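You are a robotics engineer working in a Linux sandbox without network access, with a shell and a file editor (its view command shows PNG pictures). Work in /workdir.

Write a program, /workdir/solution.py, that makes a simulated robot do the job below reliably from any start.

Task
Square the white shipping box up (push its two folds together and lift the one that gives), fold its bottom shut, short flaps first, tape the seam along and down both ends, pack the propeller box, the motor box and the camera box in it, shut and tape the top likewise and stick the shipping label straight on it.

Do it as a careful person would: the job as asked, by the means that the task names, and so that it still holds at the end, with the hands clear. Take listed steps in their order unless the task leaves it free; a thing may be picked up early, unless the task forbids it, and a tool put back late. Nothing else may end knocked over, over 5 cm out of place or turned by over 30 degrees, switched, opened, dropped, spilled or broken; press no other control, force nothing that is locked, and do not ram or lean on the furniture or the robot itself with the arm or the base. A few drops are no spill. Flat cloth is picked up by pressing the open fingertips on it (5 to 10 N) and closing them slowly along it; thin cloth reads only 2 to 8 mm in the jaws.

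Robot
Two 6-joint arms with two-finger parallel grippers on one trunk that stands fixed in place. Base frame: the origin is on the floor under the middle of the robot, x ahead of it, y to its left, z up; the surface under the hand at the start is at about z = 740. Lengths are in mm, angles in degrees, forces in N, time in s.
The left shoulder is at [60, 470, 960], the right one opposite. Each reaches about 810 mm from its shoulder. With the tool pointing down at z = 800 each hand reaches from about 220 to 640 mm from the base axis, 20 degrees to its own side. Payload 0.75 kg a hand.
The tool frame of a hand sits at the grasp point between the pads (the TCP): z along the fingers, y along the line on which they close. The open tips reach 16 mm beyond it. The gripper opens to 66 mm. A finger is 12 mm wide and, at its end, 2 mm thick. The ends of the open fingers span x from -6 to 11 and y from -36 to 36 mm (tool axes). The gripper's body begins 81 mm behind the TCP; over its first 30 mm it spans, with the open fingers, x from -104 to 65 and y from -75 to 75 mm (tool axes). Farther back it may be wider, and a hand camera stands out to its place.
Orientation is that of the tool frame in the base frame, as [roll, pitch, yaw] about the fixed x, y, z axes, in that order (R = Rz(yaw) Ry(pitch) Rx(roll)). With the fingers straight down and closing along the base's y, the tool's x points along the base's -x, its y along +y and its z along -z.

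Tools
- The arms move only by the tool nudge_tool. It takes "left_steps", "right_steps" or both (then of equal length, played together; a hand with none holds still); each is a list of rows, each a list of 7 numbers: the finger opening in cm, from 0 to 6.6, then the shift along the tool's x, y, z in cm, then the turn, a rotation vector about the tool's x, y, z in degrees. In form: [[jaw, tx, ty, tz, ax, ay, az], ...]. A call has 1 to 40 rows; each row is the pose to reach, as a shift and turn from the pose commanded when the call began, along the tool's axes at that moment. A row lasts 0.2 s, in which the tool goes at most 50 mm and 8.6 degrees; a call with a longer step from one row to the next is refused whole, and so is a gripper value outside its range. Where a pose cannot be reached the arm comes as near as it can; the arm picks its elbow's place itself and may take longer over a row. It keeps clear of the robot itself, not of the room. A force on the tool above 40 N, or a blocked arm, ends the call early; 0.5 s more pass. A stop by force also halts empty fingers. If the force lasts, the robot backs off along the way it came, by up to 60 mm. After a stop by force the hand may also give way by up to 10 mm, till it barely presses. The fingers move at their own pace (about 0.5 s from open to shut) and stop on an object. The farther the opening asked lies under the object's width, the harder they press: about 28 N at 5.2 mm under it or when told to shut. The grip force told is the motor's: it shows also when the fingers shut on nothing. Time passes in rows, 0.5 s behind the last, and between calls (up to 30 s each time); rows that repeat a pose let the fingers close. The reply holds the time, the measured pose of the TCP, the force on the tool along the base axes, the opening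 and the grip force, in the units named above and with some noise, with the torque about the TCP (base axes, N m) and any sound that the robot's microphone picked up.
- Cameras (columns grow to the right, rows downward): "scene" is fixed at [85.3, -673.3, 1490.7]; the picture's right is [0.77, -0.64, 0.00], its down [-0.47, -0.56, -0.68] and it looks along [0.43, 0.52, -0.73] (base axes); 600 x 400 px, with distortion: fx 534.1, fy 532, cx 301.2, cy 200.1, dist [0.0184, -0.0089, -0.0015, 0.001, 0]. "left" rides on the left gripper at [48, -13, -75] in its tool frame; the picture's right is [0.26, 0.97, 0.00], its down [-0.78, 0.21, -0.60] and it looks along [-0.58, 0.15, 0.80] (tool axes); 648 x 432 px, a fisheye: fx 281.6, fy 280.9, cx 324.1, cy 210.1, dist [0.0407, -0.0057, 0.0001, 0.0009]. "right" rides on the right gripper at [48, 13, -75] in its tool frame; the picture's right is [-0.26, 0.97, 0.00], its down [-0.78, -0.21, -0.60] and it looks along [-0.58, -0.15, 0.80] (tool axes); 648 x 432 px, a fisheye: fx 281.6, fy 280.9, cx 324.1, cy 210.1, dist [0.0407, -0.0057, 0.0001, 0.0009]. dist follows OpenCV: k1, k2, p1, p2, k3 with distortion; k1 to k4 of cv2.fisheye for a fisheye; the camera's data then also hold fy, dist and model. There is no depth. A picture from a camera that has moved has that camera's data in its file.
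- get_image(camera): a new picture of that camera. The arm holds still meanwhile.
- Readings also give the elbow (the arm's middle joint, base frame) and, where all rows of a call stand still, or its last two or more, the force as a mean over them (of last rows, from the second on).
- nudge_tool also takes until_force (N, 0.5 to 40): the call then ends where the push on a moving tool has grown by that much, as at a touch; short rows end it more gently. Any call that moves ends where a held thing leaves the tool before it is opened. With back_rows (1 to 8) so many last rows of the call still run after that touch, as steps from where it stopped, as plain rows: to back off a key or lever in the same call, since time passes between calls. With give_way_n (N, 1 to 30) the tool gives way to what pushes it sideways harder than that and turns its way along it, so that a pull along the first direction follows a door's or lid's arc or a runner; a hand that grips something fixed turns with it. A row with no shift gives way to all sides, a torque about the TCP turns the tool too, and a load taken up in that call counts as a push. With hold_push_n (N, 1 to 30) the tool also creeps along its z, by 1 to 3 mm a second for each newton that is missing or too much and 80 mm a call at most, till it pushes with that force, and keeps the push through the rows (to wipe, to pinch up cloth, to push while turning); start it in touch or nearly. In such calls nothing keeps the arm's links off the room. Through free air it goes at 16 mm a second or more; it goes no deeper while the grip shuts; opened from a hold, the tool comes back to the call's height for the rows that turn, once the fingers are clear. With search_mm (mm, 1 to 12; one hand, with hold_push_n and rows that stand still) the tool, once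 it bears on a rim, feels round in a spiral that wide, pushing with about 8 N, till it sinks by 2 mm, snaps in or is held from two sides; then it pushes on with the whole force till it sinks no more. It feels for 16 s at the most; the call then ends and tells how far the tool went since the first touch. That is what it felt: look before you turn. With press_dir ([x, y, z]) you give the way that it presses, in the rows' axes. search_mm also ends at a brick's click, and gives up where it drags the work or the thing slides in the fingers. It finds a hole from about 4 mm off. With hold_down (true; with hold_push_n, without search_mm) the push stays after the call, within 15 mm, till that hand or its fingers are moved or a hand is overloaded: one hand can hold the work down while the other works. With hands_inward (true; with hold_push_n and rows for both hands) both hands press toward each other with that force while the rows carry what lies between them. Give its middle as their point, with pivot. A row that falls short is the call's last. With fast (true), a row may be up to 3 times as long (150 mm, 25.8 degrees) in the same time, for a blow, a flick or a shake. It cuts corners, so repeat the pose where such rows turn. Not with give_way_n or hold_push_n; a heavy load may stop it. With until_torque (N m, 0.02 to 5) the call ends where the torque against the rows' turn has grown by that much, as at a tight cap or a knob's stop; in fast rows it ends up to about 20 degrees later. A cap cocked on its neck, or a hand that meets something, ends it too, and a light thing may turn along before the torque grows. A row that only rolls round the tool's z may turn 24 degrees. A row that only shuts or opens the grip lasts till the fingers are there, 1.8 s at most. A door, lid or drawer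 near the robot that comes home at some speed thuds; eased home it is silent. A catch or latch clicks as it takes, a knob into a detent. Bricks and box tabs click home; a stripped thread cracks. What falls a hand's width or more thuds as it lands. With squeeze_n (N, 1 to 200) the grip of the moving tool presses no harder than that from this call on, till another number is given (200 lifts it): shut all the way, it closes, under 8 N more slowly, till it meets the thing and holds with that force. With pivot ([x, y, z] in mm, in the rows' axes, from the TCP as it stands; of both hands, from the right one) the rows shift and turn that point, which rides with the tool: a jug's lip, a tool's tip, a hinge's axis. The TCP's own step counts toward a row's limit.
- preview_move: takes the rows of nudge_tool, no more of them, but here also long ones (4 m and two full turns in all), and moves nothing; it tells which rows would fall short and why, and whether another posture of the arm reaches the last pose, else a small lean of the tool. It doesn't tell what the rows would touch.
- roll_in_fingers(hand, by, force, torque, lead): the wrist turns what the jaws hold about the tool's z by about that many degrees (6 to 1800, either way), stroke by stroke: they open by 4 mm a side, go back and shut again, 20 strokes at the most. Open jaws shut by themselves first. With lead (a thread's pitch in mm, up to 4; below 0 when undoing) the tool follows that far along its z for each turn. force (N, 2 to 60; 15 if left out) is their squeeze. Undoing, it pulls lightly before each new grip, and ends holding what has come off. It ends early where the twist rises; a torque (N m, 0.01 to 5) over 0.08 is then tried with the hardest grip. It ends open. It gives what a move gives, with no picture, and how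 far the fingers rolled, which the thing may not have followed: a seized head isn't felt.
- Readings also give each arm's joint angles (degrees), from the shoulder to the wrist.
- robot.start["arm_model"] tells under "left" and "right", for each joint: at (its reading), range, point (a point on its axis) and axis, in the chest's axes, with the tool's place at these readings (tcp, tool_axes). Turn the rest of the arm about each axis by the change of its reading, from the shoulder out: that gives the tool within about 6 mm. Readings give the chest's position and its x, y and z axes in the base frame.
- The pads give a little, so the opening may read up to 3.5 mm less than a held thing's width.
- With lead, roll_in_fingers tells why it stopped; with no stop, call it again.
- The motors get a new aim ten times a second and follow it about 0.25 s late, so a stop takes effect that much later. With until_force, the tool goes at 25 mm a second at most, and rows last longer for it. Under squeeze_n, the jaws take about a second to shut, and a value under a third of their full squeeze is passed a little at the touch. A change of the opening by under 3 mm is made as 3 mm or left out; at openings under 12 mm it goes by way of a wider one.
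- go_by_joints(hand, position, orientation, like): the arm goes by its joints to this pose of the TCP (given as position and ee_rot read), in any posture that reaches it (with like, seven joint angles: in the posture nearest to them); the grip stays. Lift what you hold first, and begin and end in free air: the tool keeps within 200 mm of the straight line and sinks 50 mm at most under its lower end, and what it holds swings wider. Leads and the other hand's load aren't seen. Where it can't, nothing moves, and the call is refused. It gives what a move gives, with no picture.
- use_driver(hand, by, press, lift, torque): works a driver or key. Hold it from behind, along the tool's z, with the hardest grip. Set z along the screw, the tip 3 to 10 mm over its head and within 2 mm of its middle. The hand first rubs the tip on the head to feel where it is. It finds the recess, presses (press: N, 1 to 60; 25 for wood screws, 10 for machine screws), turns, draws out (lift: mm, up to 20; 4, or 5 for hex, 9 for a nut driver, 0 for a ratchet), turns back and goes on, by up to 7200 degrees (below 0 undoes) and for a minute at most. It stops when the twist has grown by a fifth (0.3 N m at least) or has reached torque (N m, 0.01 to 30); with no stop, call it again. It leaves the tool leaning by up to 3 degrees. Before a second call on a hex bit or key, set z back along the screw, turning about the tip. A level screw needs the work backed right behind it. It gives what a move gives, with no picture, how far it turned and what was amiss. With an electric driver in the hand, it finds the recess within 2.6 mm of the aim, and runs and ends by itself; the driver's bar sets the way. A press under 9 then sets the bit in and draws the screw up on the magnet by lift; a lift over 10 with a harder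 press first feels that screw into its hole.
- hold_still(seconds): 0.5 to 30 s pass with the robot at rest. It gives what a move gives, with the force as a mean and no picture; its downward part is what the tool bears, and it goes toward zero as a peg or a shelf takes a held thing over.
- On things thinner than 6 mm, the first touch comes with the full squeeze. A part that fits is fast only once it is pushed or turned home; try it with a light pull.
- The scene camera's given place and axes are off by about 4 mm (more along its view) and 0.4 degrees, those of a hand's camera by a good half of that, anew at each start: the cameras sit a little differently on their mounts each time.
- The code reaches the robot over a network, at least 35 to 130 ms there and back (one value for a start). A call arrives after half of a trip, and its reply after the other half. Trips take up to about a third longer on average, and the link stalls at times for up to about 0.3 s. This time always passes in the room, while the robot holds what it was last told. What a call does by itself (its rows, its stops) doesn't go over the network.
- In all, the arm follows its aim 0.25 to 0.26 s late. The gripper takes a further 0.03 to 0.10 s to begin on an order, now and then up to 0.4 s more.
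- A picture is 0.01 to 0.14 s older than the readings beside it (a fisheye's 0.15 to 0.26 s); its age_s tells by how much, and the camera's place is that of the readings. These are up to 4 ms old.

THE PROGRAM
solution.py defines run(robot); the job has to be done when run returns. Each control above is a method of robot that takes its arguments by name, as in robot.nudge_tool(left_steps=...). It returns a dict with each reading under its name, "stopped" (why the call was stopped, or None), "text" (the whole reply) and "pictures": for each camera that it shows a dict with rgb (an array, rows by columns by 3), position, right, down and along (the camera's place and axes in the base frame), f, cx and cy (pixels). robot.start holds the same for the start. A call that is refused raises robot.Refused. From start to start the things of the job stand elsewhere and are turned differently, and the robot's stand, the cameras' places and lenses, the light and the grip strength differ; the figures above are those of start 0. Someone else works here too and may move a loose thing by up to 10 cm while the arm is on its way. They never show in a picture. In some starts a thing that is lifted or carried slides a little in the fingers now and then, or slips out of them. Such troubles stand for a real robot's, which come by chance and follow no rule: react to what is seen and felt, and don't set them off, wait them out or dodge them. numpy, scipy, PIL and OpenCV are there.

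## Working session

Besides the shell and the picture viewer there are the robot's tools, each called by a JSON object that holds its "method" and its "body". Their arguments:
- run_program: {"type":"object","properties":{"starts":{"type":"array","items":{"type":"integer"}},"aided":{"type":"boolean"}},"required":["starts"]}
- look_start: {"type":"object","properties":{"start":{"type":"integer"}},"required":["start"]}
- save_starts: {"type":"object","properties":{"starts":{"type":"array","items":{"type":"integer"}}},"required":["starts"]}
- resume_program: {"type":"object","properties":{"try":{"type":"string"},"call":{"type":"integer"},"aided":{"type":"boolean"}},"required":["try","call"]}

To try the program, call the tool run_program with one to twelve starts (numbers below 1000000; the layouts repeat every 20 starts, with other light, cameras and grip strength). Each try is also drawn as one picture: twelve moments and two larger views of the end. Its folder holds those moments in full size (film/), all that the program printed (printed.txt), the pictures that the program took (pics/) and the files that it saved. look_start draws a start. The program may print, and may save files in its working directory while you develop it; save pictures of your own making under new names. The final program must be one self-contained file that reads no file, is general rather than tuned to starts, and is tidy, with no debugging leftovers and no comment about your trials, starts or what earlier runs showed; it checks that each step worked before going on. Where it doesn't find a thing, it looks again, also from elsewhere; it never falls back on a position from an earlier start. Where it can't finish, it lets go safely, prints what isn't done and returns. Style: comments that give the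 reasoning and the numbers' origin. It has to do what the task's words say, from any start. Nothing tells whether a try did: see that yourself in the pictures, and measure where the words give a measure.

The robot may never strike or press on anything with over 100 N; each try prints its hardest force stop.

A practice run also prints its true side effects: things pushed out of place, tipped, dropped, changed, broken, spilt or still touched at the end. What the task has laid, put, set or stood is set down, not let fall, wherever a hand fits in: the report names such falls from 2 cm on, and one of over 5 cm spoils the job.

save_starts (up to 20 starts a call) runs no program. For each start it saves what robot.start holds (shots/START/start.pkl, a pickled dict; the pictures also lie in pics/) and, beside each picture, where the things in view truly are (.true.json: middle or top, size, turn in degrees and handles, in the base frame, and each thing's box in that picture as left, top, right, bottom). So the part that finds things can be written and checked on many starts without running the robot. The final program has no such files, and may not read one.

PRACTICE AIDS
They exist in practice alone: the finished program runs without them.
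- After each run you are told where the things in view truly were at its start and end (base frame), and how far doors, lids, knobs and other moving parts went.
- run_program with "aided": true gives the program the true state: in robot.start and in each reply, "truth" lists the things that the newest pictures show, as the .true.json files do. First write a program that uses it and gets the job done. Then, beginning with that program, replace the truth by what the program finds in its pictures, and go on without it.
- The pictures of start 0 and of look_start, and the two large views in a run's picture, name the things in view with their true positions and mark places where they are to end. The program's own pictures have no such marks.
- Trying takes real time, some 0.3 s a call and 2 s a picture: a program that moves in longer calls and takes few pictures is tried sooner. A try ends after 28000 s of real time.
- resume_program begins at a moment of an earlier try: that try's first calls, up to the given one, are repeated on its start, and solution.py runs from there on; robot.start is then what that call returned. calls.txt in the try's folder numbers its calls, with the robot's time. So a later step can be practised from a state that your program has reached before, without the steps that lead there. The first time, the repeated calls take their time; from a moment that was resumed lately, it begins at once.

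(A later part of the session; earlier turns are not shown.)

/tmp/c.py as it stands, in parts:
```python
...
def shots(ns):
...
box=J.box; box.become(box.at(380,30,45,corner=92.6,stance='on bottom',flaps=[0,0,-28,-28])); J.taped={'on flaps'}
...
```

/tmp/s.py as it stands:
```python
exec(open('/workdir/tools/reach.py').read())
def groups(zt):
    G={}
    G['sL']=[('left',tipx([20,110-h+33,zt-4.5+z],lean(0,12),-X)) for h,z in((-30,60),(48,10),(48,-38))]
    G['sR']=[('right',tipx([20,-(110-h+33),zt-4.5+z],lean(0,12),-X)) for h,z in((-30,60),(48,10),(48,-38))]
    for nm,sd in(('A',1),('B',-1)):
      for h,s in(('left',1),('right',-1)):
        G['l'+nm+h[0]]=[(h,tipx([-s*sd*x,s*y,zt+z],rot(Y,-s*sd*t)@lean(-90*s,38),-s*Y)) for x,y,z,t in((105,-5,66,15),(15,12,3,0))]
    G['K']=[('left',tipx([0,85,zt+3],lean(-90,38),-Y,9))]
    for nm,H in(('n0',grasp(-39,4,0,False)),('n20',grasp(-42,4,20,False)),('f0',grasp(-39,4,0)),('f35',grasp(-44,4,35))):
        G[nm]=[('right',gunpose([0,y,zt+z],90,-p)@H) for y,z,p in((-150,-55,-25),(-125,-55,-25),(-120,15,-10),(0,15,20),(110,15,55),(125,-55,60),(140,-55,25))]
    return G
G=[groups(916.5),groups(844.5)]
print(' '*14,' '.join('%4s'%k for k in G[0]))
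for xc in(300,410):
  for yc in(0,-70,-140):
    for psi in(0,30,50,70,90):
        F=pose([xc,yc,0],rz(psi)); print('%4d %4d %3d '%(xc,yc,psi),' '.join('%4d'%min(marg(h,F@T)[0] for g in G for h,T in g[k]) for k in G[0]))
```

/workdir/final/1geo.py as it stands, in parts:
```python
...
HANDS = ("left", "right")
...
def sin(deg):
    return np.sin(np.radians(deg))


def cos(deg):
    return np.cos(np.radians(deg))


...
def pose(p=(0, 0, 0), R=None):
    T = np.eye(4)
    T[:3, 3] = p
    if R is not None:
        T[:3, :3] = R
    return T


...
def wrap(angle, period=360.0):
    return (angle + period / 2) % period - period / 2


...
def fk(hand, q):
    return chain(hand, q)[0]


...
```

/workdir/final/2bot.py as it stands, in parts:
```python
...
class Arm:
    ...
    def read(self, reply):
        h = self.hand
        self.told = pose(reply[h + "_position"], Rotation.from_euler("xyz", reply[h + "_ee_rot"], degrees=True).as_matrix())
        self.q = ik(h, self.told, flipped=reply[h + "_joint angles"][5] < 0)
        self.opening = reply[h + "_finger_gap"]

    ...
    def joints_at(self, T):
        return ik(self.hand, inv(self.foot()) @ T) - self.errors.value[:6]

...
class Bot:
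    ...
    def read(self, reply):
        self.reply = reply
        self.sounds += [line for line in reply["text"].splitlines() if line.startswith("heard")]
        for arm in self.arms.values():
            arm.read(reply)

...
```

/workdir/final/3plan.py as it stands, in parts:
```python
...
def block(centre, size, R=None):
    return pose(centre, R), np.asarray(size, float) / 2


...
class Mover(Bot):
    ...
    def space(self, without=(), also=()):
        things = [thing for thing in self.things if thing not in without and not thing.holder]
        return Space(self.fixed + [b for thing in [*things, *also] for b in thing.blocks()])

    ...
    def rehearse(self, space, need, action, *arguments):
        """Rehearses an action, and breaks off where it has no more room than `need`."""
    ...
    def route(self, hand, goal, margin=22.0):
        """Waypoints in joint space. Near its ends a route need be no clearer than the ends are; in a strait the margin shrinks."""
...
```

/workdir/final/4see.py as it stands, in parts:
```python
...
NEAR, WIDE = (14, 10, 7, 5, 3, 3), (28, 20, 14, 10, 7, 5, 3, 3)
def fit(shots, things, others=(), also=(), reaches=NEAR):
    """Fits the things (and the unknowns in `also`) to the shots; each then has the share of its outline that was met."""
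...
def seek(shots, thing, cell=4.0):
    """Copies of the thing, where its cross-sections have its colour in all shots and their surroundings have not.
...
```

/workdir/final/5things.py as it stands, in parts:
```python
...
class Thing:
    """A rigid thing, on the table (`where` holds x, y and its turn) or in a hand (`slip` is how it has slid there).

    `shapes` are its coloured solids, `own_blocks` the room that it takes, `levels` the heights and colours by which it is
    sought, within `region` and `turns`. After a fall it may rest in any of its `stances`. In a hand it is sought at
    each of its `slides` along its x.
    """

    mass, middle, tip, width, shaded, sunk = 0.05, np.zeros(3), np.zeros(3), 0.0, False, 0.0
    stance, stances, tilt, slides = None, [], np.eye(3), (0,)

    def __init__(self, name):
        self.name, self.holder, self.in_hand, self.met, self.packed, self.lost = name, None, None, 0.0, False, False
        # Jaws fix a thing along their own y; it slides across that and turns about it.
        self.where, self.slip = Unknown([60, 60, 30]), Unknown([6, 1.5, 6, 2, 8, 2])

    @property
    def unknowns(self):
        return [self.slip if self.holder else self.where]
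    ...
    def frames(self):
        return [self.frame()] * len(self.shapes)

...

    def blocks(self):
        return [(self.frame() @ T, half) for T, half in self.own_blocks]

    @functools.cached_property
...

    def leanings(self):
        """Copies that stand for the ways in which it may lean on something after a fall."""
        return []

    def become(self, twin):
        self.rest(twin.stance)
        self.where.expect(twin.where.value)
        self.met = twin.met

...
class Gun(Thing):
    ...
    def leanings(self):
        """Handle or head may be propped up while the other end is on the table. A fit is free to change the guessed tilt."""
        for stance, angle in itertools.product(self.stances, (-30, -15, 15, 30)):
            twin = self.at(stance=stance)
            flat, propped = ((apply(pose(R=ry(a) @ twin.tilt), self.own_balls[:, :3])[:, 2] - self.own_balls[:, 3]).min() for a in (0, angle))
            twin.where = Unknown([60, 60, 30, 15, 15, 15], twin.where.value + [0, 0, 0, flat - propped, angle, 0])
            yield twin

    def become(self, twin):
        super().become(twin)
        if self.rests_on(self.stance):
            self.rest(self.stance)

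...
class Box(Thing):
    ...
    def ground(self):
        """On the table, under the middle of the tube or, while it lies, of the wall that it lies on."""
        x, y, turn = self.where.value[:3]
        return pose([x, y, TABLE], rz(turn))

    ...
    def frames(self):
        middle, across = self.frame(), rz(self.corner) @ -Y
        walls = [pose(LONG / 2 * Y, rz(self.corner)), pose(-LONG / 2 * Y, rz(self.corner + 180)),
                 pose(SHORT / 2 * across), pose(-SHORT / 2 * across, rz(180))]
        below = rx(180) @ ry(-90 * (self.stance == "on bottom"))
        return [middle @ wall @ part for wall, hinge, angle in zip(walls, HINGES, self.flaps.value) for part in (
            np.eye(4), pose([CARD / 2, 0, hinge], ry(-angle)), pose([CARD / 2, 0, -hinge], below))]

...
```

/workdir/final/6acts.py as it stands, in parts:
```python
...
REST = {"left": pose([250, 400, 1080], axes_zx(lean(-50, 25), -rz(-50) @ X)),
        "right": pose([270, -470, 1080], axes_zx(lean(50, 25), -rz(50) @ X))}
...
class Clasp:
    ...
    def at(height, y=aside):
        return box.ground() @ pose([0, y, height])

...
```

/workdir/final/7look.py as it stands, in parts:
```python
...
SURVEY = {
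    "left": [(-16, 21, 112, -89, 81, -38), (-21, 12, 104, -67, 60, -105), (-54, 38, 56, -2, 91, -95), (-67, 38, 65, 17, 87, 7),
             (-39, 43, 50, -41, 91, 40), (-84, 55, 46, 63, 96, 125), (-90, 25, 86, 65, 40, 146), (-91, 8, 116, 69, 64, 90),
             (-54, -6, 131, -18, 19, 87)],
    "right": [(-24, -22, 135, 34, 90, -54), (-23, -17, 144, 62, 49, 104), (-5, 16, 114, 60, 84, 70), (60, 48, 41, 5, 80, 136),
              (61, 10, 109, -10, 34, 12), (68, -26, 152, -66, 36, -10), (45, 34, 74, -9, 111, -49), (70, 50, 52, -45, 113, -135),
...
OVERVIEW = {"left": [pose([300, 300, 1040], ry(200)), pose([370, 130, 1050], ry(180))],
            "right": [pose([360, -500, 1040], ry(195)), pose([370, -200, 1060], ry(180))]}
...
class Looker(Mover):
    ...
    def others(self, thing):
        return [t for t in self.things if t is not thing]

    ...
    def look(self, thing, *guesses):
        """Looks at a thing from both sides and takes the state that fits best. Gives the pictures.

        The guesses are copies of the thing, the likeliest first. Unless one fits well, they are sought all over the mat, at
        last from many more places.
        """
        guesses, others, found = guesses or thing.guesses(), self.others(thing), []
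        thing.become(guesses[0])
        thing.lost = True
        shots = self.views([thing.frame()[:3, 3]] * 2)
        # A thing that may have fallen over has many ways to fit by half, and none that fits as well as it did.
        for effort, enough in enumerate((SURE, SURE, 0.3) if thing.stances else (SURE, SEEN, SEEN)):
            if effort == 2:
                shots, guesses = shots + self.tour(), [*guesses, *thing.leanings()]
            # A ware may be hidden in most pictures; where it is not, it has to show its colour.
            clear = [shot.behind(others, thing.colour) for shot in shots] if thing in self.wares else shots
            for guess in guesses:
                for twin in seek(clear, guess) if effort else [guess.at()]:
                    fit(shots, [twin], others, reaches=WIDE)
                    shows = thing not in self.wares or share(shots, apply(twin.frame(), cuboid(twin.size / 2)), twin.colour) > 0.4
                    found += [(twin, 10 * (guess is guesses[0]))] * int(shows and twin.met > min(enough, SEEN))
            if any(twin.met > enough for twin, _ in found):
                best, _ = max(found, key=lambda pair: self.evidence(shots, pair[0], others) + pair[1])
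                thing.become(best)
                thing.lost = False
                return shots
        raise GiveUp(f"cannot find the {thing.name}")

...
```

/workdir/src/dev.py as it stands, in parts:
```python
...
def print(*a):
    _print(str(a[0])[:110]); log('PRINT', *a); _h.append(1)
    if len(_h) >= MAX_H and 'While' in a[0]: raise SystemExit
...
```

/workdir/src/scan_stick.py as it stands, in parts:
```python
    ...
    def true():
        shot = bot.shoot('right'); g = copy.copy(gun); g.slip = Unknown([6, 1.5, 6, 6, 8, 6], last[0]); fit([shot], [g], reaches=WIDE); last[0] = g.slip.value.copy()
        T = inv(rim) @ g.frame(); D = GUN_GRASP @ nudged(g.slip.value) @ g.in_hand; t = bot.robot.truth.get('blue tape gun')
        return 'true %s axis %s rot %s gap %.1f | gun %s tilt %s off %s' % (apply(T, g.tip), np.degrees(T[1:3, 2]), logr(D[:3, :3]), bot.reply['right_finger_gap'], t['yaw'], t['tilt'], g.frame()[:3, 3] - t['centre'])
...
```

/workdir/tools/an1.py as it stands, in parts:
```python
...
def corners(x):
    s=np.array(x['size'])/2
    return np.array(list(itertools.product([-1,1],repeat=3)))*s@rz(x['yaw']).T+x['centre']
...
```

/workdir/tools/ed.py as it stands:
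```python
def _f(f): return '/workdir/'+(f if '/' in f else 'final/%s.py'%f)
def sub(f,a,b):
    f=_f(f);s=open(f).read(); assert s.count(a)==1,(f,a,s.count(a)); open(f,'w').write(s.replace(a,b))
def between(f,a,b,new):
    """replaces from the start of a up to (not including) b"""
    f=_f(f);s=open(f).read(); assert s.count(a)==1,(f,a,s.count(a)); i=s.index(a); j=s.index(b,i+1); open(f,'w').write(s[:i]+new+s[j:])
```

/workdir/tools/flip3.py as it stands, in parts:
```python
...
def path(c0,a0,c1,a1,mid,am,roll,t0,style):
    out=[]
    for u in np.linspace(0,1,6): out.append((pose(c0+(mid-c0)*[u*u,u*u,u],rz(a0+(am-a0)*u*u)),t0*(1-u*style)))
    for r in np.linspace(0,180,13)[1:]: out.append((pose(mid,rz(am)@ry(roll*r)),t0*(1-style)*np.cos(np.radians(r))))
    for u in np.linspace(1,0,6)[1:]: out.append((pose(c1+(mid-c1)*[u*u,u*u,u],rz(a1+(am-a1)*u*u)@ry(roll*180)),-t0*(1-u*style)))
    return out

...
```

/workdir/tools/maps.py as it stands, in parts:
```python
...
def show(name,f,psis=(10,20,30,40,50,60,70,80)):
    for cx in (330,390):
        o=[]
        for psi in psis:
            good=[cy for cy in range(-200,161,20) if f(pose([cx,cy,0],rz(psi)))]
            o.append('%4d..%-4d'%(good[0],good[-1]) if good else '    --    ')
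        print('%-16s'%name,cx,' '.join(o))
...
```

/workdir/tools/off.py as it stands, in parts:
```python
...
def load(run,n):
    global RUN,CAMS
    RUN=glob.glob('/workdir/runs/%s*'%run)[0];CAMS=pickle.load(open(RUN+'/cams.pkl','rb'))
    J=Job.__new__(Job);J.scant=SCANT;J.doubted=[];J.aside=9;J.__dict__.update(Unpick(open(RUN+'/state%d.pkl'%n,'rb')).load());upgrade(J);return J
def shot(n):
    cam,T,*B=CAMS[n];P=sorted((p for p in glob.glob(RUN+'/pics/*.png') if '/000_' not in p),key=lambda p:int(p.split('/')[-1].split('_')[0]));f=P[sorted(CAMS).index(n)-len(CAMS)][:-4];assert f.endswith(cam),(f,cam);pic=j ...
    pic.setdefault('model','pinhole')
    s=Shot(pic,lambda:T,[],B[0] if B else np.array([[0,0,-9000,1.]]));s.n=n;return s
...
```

View /workdir/v/p.png

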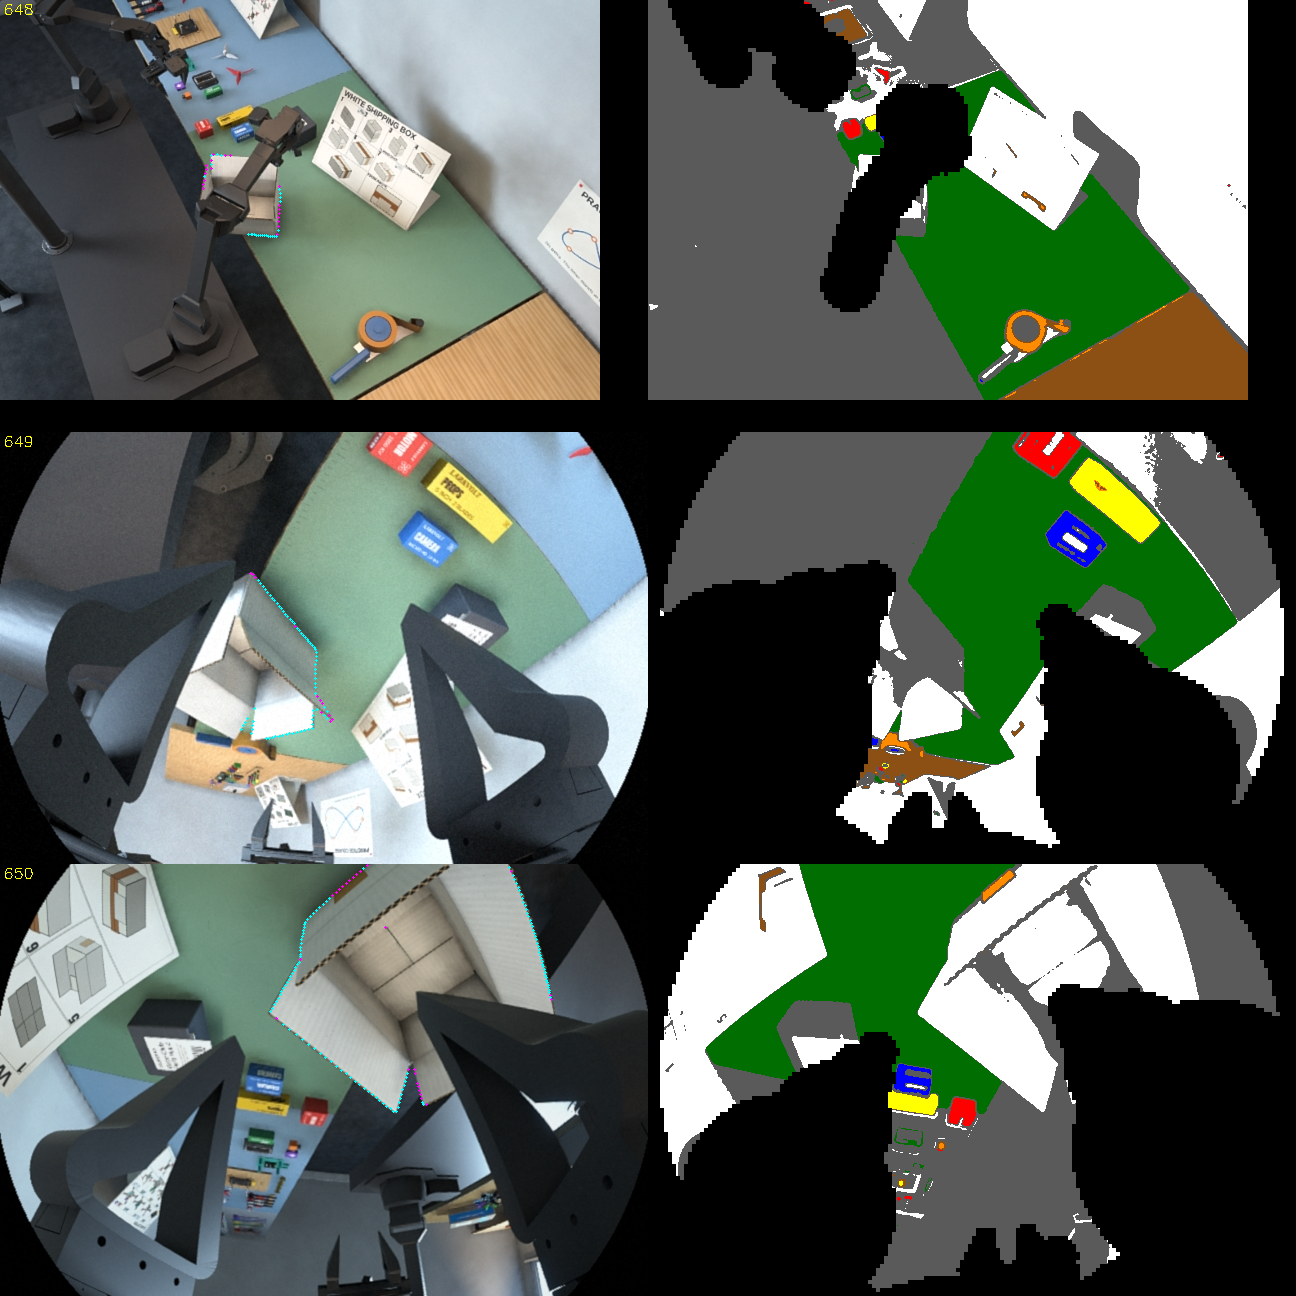

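```bash
cd /workdir; cat /tmp/ver.txt | tail -3; cat > /tmp/d.py <<'E'
exec(open('/workdir/tools/off.py').read())
import time
rng=np.random.default_rng(1)
def seeds_seek(S,g): return list(seek(S,g))
def seeds_turned(S,g):
    out=[]
    for t in seek(S,g):
        x,y,a=t.where.value[:3]
        out+= [t]+[g.at(x,y,b) for b in (g.where.value[2], a-90 if a>45 else a+90)]
    return out
def seeds_grid(S,g):
    return [g.at(*(g.where.value[:2]+d)) for d in itertools.product(range(-100,101,50),repeat=2) if 0<np.hypot(*d)<120]
def trial(S,g,others,true):
    res=[]
    for f in (seeds_seek,seeds_turned,seeds_grid):
        t0=time.process_time(); ts=f(S,g)
        for t in ts: fit(S,[t],others,reaches=WIDE)
        ok=[t.met for t in ts if np.linalg.norm(t.where.value[:2]-true[:2])<8 and abs(wrap(t.where.value[2]-true[2],180))<4]
        bad=[t.met for t in ts if not(np.linalg.norm(t.where.value[:2]-true[:2])<8 and abs(wrap(t.where.value[2]-true[2],180))<4)]
        res.append('%s ok %.2f x%d bad %.2f (%.1fs)'%(f.__name__[6:],max(ok,default=0),len(ok),max(bad,default=0),time.process_time()-t0))
    return ' | '.join(res)
for run in sys.argv[1:]:
    R=glob.glob('/workdir/runs/%s*'%run)[0]
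    for n in sorted(int(f.split('state')[1][:-4]) for f in glob.glob(R+'/state*.pkl')):
        J=load(run,n)
        if not all(k in CAMS for k in (n-2,n-1,n)) or CAMS[n-2][0]!='scene': continue
        S=[shot(k) for k in (n-2,n-1,n)]; b=J.box; true=b.where.value.copy(); chk=b.at(); fit(S,[chk],J.others(b))
        if chk.met<0.5: continue
        a=rng.uniform(0,360); g=b.at(true[0]+95*cos(a),true[1]+95*sin(a),true[2]+rng.uniform(-15,15))
        print(run[-3:],n,b.stance,b.flaps.value.round()[1:3],trial(S,g,J.others(b),true),flush=True)
E
timeout 100 python3 /tmp/d.py 181_start214 > /tmp/d1.txt 2>&1 & timeout 100 python3 /tmp/d.py 181_start219 > /tmp/d2.txt 2>&1; wait; cat /tmp/d1.txt /tmp/d2.txt
```

```text
236 2 ['389_scene.png', '712_scene.png']
237 2 ['419_scene.png', '744_scene.png']
238 2 ['408_scene.png', '748_scene.png']
214 82 lying [0. 0.] seek ok 0.84 x1 bad 0.00 (0.5s) | turned ok 0.84 x2 bad 0.33 (0.7s) | grid ok 0.84 x13 bad 0.09 (2.3s)
214 168 lying [0. 0.] seek ok 0.82 x1 bad 0.00 (0.4s) | turned ok 0.84 x2 bad 0.24 (0.6s) | grid ok 0.84 x9 bad 0.23 (2.8s)
214 186 on flaps [-1.  1.] seek ok 0.60 x1 bad 0.00 (0.4s) | turned ok 0.59 x2 bad 0.04 (0.9s) | grid ok 0.60 x5 bad 0.27 (3.1s)
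214 243 on flaps [86.  0.] seek ok 0.00 x0 bad 0.17 (0.4s) | turned ok 0.74 x2 bad 0.17 (0.8s) | grid ok 0.74 x6 bad 0.25 (2.6s)
214 265 on flaps [86. 43.] seek ok 0.68 x1 bad 0.00 (0.5s) | turned ok 0.68 x2 bad 0.28 (0.8s) | grid ok 0.69 x5 bad 0.25 (3.0s)
214 349 on flaps [90. 89.] seek ok 0.73 x1 bad 0.00 (0.5s) | turned ok 0.73 x2 bad 0.22 (0.8s) | grid ok 0.73 x7 bad 0.49 (2.7s)
214 417 on bottom [3. 3.] seek ok 0.62 x1 bad 0.00 (0.4s) | turned ok 0.62 x2 bad 0.26 (0.7s) | grid ok 0.63 x5 bad 0.26 (3.0s)
214 455 on bottom [  2. -29.] seek ok 0.42 x1 bad 0.00 (0.5s) | turned ok 0.00 x0 bad 0.30 (0.9s) | grid ok 0.74 x3 bad 0.31 (3.1s)
214 470 on bottom [  2. -29.] seek ok 0.72 x1 bad 0.00 (0.4s) | turned ok 0.73 x2 bad 0.17 (0.7s) | grid ok 0.74 x3 bad 0.51 (2.8s)
214 507 on bottom [  2. -29.] seek ok 0.00 x0 bad 0.09 (0.5s) | turned ok 0.00 x0 bad 0.29 (0.7s) | grid ok 0.67 x3 bad 0.30 (2.9s)
214 546 on bottom [  3. -29.] seek ok 0.00 x0 bad 0.11 (0.5s) | turned ok 0.00 x0 bad 0.28 (0.7s) | grid ok 0.68 x6 bad 0.28 (2.6s)
214 575 on bottom [  2. -29.] seek ok 0.00 x0 bad 0.08 (0.5s) | turned ok 0.00 x0 bad 0.19 (0.8s) | grid ok 0.69 x6 bad 0.34 (3.0s)
214 616 on bottom [ 86. -29.] seek ok 0.00 x0 bad 0.09 (0.5s) | turned ok 0.75 x2 bad 0.10 (0.7s) | grid ok 0.76 x6 bad 0.24 (2.8s)
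214 634 on bottom [86. 43.] seek ok 0.67 x1 bad 0.00 (0.4s) | turned ok 0.66 x2 bad 0.27 (0.6s) | grid ok 0.67 x5 bad 0.38 (2.7s)
214 723 on bottom [90. 90.] seek ok 0.68 x1 bad 0.00 (0.4s) | turned ok 0.71 x2 bad 0.17 (0.7s) | grid ok 0.71 x7 bad 0.25 (2.6s)
214 774 on bottom [90. 90.] seek ok 0.68 x1 bad 0.00 (0.5s) | turned ok 0.68 x2 bad 0.19 (0.7s) | grid ok 0.68 x5 bad 0.23 (2.4s)
219 80 lying [0. 0.] seek ok 0.84 x1 bad 0.00 (0.5s) | turned ok 0.86 x2 bad 0.34 (0.7s) | grid ok 0.87 x14 bad 0.29 (2.3s)
219 187 lying [0. 0.] seek ok 0.72 x1 bad 0.00 (0.4s) | turned ok 0.74 x2 bad 0.16 (0.6s) | grid ok 0.74 x6 bad 0.31 (2.8s)
219 204 on flaps [ 0. -2.] seek ok 0.74 x1 bad 0.00 (0.5s) | turned ok 0.75 x2 bad 0.05 (0.9s) | grid ok 0.76 x6 bad 0.40 (3.2s)
219 227 on flaps [-1.  3.] seek ok 0.53 x1 bad 0.00 (0.4s) | turned ok 0.53 x2 bad 0.13 (0.8s) | grid ok 0.53 x6 bad 0.35 (2.7s)
219 267 on flaps [0. 1.] seek ok 0.69 x1 bad 0.00 (0.5s) | turned ok 0.69 x2 bad 0.34 (0.8s) | grid ok 0.71 x7 bad 0.18 (3.0s)
219 305 on flaps [86.  1.] seek ok 0.00 x0 bad 0.17 (0.5s) | turned ok 0.78 x2 bad 0.17 (0.8s) | grid ok 0.79 x6 bad 0.28 (2.8s)
219 354 on flaps [86. 46.] seek ok 0.74 x1 bad 0.00 (0.4s) | turned ok 0.73 x2 bad 0.21 (0.8s) | grid ok 0.75 x6 bad 0.36 (3.1s)
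219 445 on flaps [90. 91.] seek ok 0.00 x0 bad 0.16 (0.5s) | turned ok 0.69 x2 bad 0.15 (0.8s) | grid ok 0.70 x8 bad 0.21 (2.7s)
219 481 on bottom [1. 4.] seek ok 0.63 x1 bad 0.00 (0.5s) | turned ok 0.64 x2 bad 0.34 (0.6s) | grid ok 0.65 x7 bad 0.24 (2.7s)
219 541 on bottom [ -0. -32.] seek ok 0.00 x0 bad 0.19 (0.5s) | turned ok 0.69 x2 bad 0.18 (0.8s) | grid ok 0.70 x5 bad 0.34 (2.8s)
219 572 on bottom [  0. -32.] seek ok 0.00 x0 bad 0.15 (0.5s) | turned ok 0.69 x2 bad 0.13 (0.8s) | grid ok 0.69 x6 bad 0.21 (2.7s)
219 600 on bottom [ -0. -33.] seek ok 0.68 x1 bad 0.00 (0.5s) | turned ok 0.71 x2 bad 0.17 (0.8s) | grid ok 0.71 x5 bad 0.23 (3.1s)
219 659 on bottom [ -0. -33.] seek ok 0.00 x0 bad 0.15 (0.5s) | turned ok 0.67 x2 bad 0.21 (0.8s) | grid ok 0.69 x6 bad 0.22 (2.9s)
219 688 on bottom [  0. -32.] seek ok 0.00 x0 bad 0.15 (0.4s) | turned ok 0.00 x0 bad 0.12 (0.6s) | grid ok 0.68 x6 bad 0.15 (2.6s)
219 727 on bottom [ 86. -31.] seek ok 0.00 x0 bad 0.13 (0.5s) | turned ok 0.74 x2 bad 0.18 (0.7s) | grid ok 0.74 x7 bad 0.15 (2.6s)
219 745 on bottom [86. 43.] seek ok 0.73 x1 bad 0.00 (0.5s) | turned ok 0.73 x2 bad 0.19 (0.7s) | grid ok 0.73 x5 bad 0.47 (2.5s)
219 833 on bottom [90. 91.] seek ok 0.68 x1 bad 0.00 (0.4s) | turned ok 0.68 x2 bad 0.22 (0.7s) | grid ok 0.69 x5 bad 0.36 (2.5s)
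219 898 on bottom [90. 91.] seek ok 0.72 x1 bad 0.00 (0.5s) | turned ok 0.73 x2 bad 0.28 (0.8s) | grid ok 0.72 x6 bad 0.34 (2.8s)
```

```bash
cd /workdir; python3 - <<'E'
exec(open('/workdir/tools/ed.py').read())
sub('5things','''    def leanings(self):
        """Copies that stand for the ways in which it may lean on something after a fall."""
        return []
''','''    def leanings(self):
        """Copies that stand for the ways in which it may lean on something after a fall."""
        return []

    def neighbours(self):
        """Copies at the places around it from which it is fitted, besides those where its cross-sections show."""
        return []
''')
sub('5things','''    def blocks(self):
        return [(T @ pose(corners.mean(axis=0)), np.ptp(corners, axis=0) / 2) for T, (corners, _) in zip(self.frames(), self.shapes)]
''','''    def neighbours(self):
        """Standing, it looks almost square from above, so its cross-sections mislead. A fit finds it from 35 mm off."""
        return [self.at(*self.where.value[:2] + shift) for shift in itertools.product(range(-100, 101, 50), repeat=2)]

    def blocks(self):
        if self.astray:
            # It may stand 10 cm off in any direction, and on end.
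            return [block(self.ground()[:3, 3] + 120 * Z, [480, 480, 240])]
        return [(T @ pose(corners.mean(axis=0)), np.ptp(corners, axis=0) / 2) for T, (corners, _) in zip(self.frames(), self.shapes)]
''')
sub('5things','''    sought, within `region` and `turns`. After a fall it may rest in any of its `stances`. In a hand it is sought at
    each of its `slides` along its x.
''','''    sought, within `region` and `turns`. After a fall it may rest in any of its `stances`. In a hand it is sought at
    each of its `slides` along its x. It is `lost` until a look has confirmed its place, `astray` if one has failed to.
''')
sub('5things','''    stance, stances, tilt, slides = None, [], np.eye(3), (0,)
''','''    stance, stances, tilt, slides, astray = None, [], np.eye(3), (0,), False
''')
sub('7look','''            if effort == 2:
                shots, guesses''','''            if effort == 2:
                thing.astray = True
                shots, guesses''')
sub('7look','''for twin in seek(clear, guess) if effort else [guess.at()]:''','''for twin in [*seek(clear, guess), *guess.neighbours()] if effort else [guess.at()]:''')
sub('7look','''                thing.lost = False
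''','''                thing.lost = thing.astray = False
''')
E
grep -n "def block" -A6 final/*.py | head -20; grep -n "blocks()" final/*.py
cat > /tmp/e.py <<'E'
exec(open('/tmp/c.py').read().split("def search")[0])
class Stop(Exception): pass
def tour(): raise Stop
J.tour=tour
def look(ns,*guesses):
    S=shots(ns); J.views=lambda *a: S; t0=time.process_time()
    try: J.look(box,*guesses); print(ns,'found',box.stance,box.where.value,box.flaps.value,'%.2f'%box.met,box.astray,'%.1fs'%(time.process_time()-t0))
    except Stop: print(ns,'would tour',box.astray)
look([613,614,615]); old=box.at()
look([648,649,650])
box.become(old); look([648,649,650],*[box.at(flaps=[0,0,*l]) for l in itertools.product((-32,-10),repeat=2)],box.at())
look([705,706,707])
# the tour with the box astray
for place in ([380,30,45],[360,-45,48],[420,-150,10]):
    box.become(box.at(*place)); box.astray=True; shots([648,649,650]); n=0; t0=time.process_time(); least=1e9
    def travel(h,T):
        global least
        a=J.arms[h]; path=J.route(h,a.joints_at(T)); a.q=path[-1]; a.goal=a.pose
    for h in HANDS: travel(h,REST[h])
    for h in HANDS:
        for T in OVERVIEW[h]+[fk(h,q) for q in SURVEY[h]]:
            if J.rehearse(J.space(),20,lambda bot: bot.travel(**{h:T})).room>20: travel(h,T); n+=1
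        travel(h,REST[h])
    print(place,'postures',n,'%.1fs'%(time.process_time()-t0))
E
python3 /tmp/e.py
```

```text
final/3plan.py:7:def block(centre, size, R=None):
final/3plan.py-8-    return pose(centre, R), np.asarray(size, float) / 2
final/3plan.py-9-
final/3plan.py-10-
final/3plan.py-11-def moved(T, balls):
final/3plan.py-12-    return np.column_stack([apply(T, balls[:, :3]), balls[:, 3]])
final/3plan.py-13-
--
final/5things.py:43:    def blocks(self):
final/5things.py-44-        return [(self.frame() @ T, half) for T, half in self.own_blocks]
final/5things.py-45-
final/5things.py-46-    @functools.cached_property
final/5things.py-47-    def own_balls(self):
final/5things.py-48-        return fill(self.own_blocks)
final/5things.py-49-
--
final/5things.py:307:    def blocks(self):
final/5things.py-308-        if self.astray:
final/5things.py-309-            # It may stand 10 cm off in any direction, and on end.
final/5things.py-310-            return [block(self.ground()[:3, 3] + 120 * Z, [480, 480, 240])]
final/3plan.py:168:        return Space(self.fixed + [b for thing in [*things, *also] for b in thing.blocks()])
final/4see.py:110:        cones = [outline(apply(T, cuboid(2 * half)), eye)[1] for thing in things for T, half in thing.blocks()]
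final/8plan.py:150:        if packable and Space(ware.blocks()).gap(swept) > FAIR:
[613, 614, 615] found on bottom [412.9  36.   47.8  92.6] [  0.4   0.2 -30.7 -28.8] 0.70 False 0.3s
[648, 649, 650] found on bottom [ 348.  -120.9   56.7   93.1] [  0.9   0.3 -27.9 -30.2] 0.79 False 4.4s
[648, 649, 650] found on bottom [ 348.  -120.8   56.8   93.2] [  0.9   0.3 -28.  -30.5] 0.81 False 20.8s
[705, 706, 707] would tour True
[380, 30, 45] postures 7 0.3s
[360, -45, 48] postures 7 0.3s
[420, -150, 10] postures 10 1.3s
```

```bash
cd /workdir; ls final; grep -n "astray\|neighbours" final/*.py; sed -n 95,135p final/4see.py; cat /tmp/e.py | head -60
```

```text
1geo.py
2bot.py
3plan.py
4see.py
5things.py
6acts.py
7look.py
8plan.py
9job.py
final/5things.py:16:    each of its `slides` along its x. It is `lost` until a look has confirmed its place, `astray` if one has failed to.
final/5things.py:20:    stance, stances, tilt, slides, astray = None, [], np.eye(3), (0,), False
final/5things.py:73:    def neighbours(self):
final/5things.py:303:    def neighbours(self):
final/5things.py:308:        if self.astray:
final/7look.py:132:                thing.astray = True
final/7look.py:137:                for twin in [*seek(clear, guess), *guess.neighbours()] if effort else [guess.at()]:
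final/7look.py:144:                thing.lost = thing.astray = False
        return cv2.remap(self.kind, px[..., 0], px[..., 1], cv2.INTER_NEAREST, borderValue=UNSEEN)

    def per_pixel(self, of_sight_lines):
        coarse = of_sight_lines.reshape(self.kind[2::4, 2::4].shape).astype(np.uint8)
        return cv2.resize(coarse, self.kind.shape[::-1], interpolation=cv2.INTER_NEAREST) > 0

    def behind(self, things, colour):
        """A copy that tells nothing where these things may hide one of this colour."""
        twin = copy.copy(self)
        twin.kind = np.where(self.per_pixel(self.covered_by(things)) & (self.kind != colour), np.uint8(UNSEEN), self.kind)
        return twin

    def covered_by(self, things):
        """Which of the sight lines, one to every fourth pixel each way, meet the things."""
        eye = self.frames()[0][:3, 3]
        cones = [outline(apply(T, cuboid(2 * half)), eye)[1] for thing in things for T, half in thing.blocks()]
        return np.any([within(normals, self.sight) for normals in cones], axis=0)


def outline(corners, eye):
    """The silhouette of a convex solid: its corners from the eye, and outward normals of the planes through its sides."""
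    sight = corners - eye
    middle = sight.mean(axis=0)
    flat = sight @ axes_zx(middle, [0.3, 0.9, 0.1])
    flat = 1000 * flat[:, :2] / np.maximum(flat[:, 2:], 5)
    ring = sight[cv2.convexHull(flat.astype(np.float32), returnPoints=False).ravel()]
    normals = np.cross(ring, np.roll(ring, -1, axis=0))
    normals /= np.maximum(np.linalg.norm(normals, axis=1, keepdims=True), 1e-9)
    return ring, normals * -np.sign(normals @ middle)[:, None]


def within(normals, sight):
    return (sight @ normals.T < 0).all(axis=1)


def border(inside, outside):
    """Where along lines of half-pixel steps the one kind lies 2.5 to 4 pixels before and the other as far after."""
    return inside[:, :-16] & inside[:, 3:-13] & outside[:, 16:] & outside[:, 13:-3]


def edge_matches(shot, things, others, reach):
exec(open('/tmp/c.py').read().split("def search")[0])
class Stop(Exception): pass
def tour(): raise Stop
J.tour=tour
def look(ns,*guesses):
    S=shots(ns); J.views=lambda *a: S; t0=time.process_time()
    try: J.look(box,*guesses); print(ns,'found',box.stance,box.where.value,box.flaps.value,'%.2f'%box.met,box.astray,'%.1fs'%(time.process_time()-t0))
    except Stop: print(ns,'would tour',box.astray)
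look([613,614,615]); old=box.at()
look([648,649,650])
box.become(old); look([648,649,650],*[box.at(flaps=[0,0,*l]) for l in itertools.product((-32,-10),repeat=2)],box.at())
look([705,706,707])
# the tour with the box astray
for place in ([380,30,45],[360,-45,48],[420,-150,10]):
    box.become(box.at(*place)); box.astray=True; shots([648,649,650]); n=0; t0=time.process_time(); least=1e9
    def travel(h,T):
        global least
        a=J.arms[h]; path=J.route(h,a.joints_at(T)); a.q=path[-1]; a.goal=a.pose
    for h in HANDS: travel(h,REST[h])
    for h in HANDS:
        for T in OVERVIEW[h]+[fk(h,q) for q in SURVEY[h]]:
            if J.rehearse(J.space(),20,lambda bot: bot.travel(**{h:T})).room>20: travel(h,T); n+=1
        travel(h,REST[h])
    print(place,'postures',n,'%.1fs'%(time.process_time()-t0))
```

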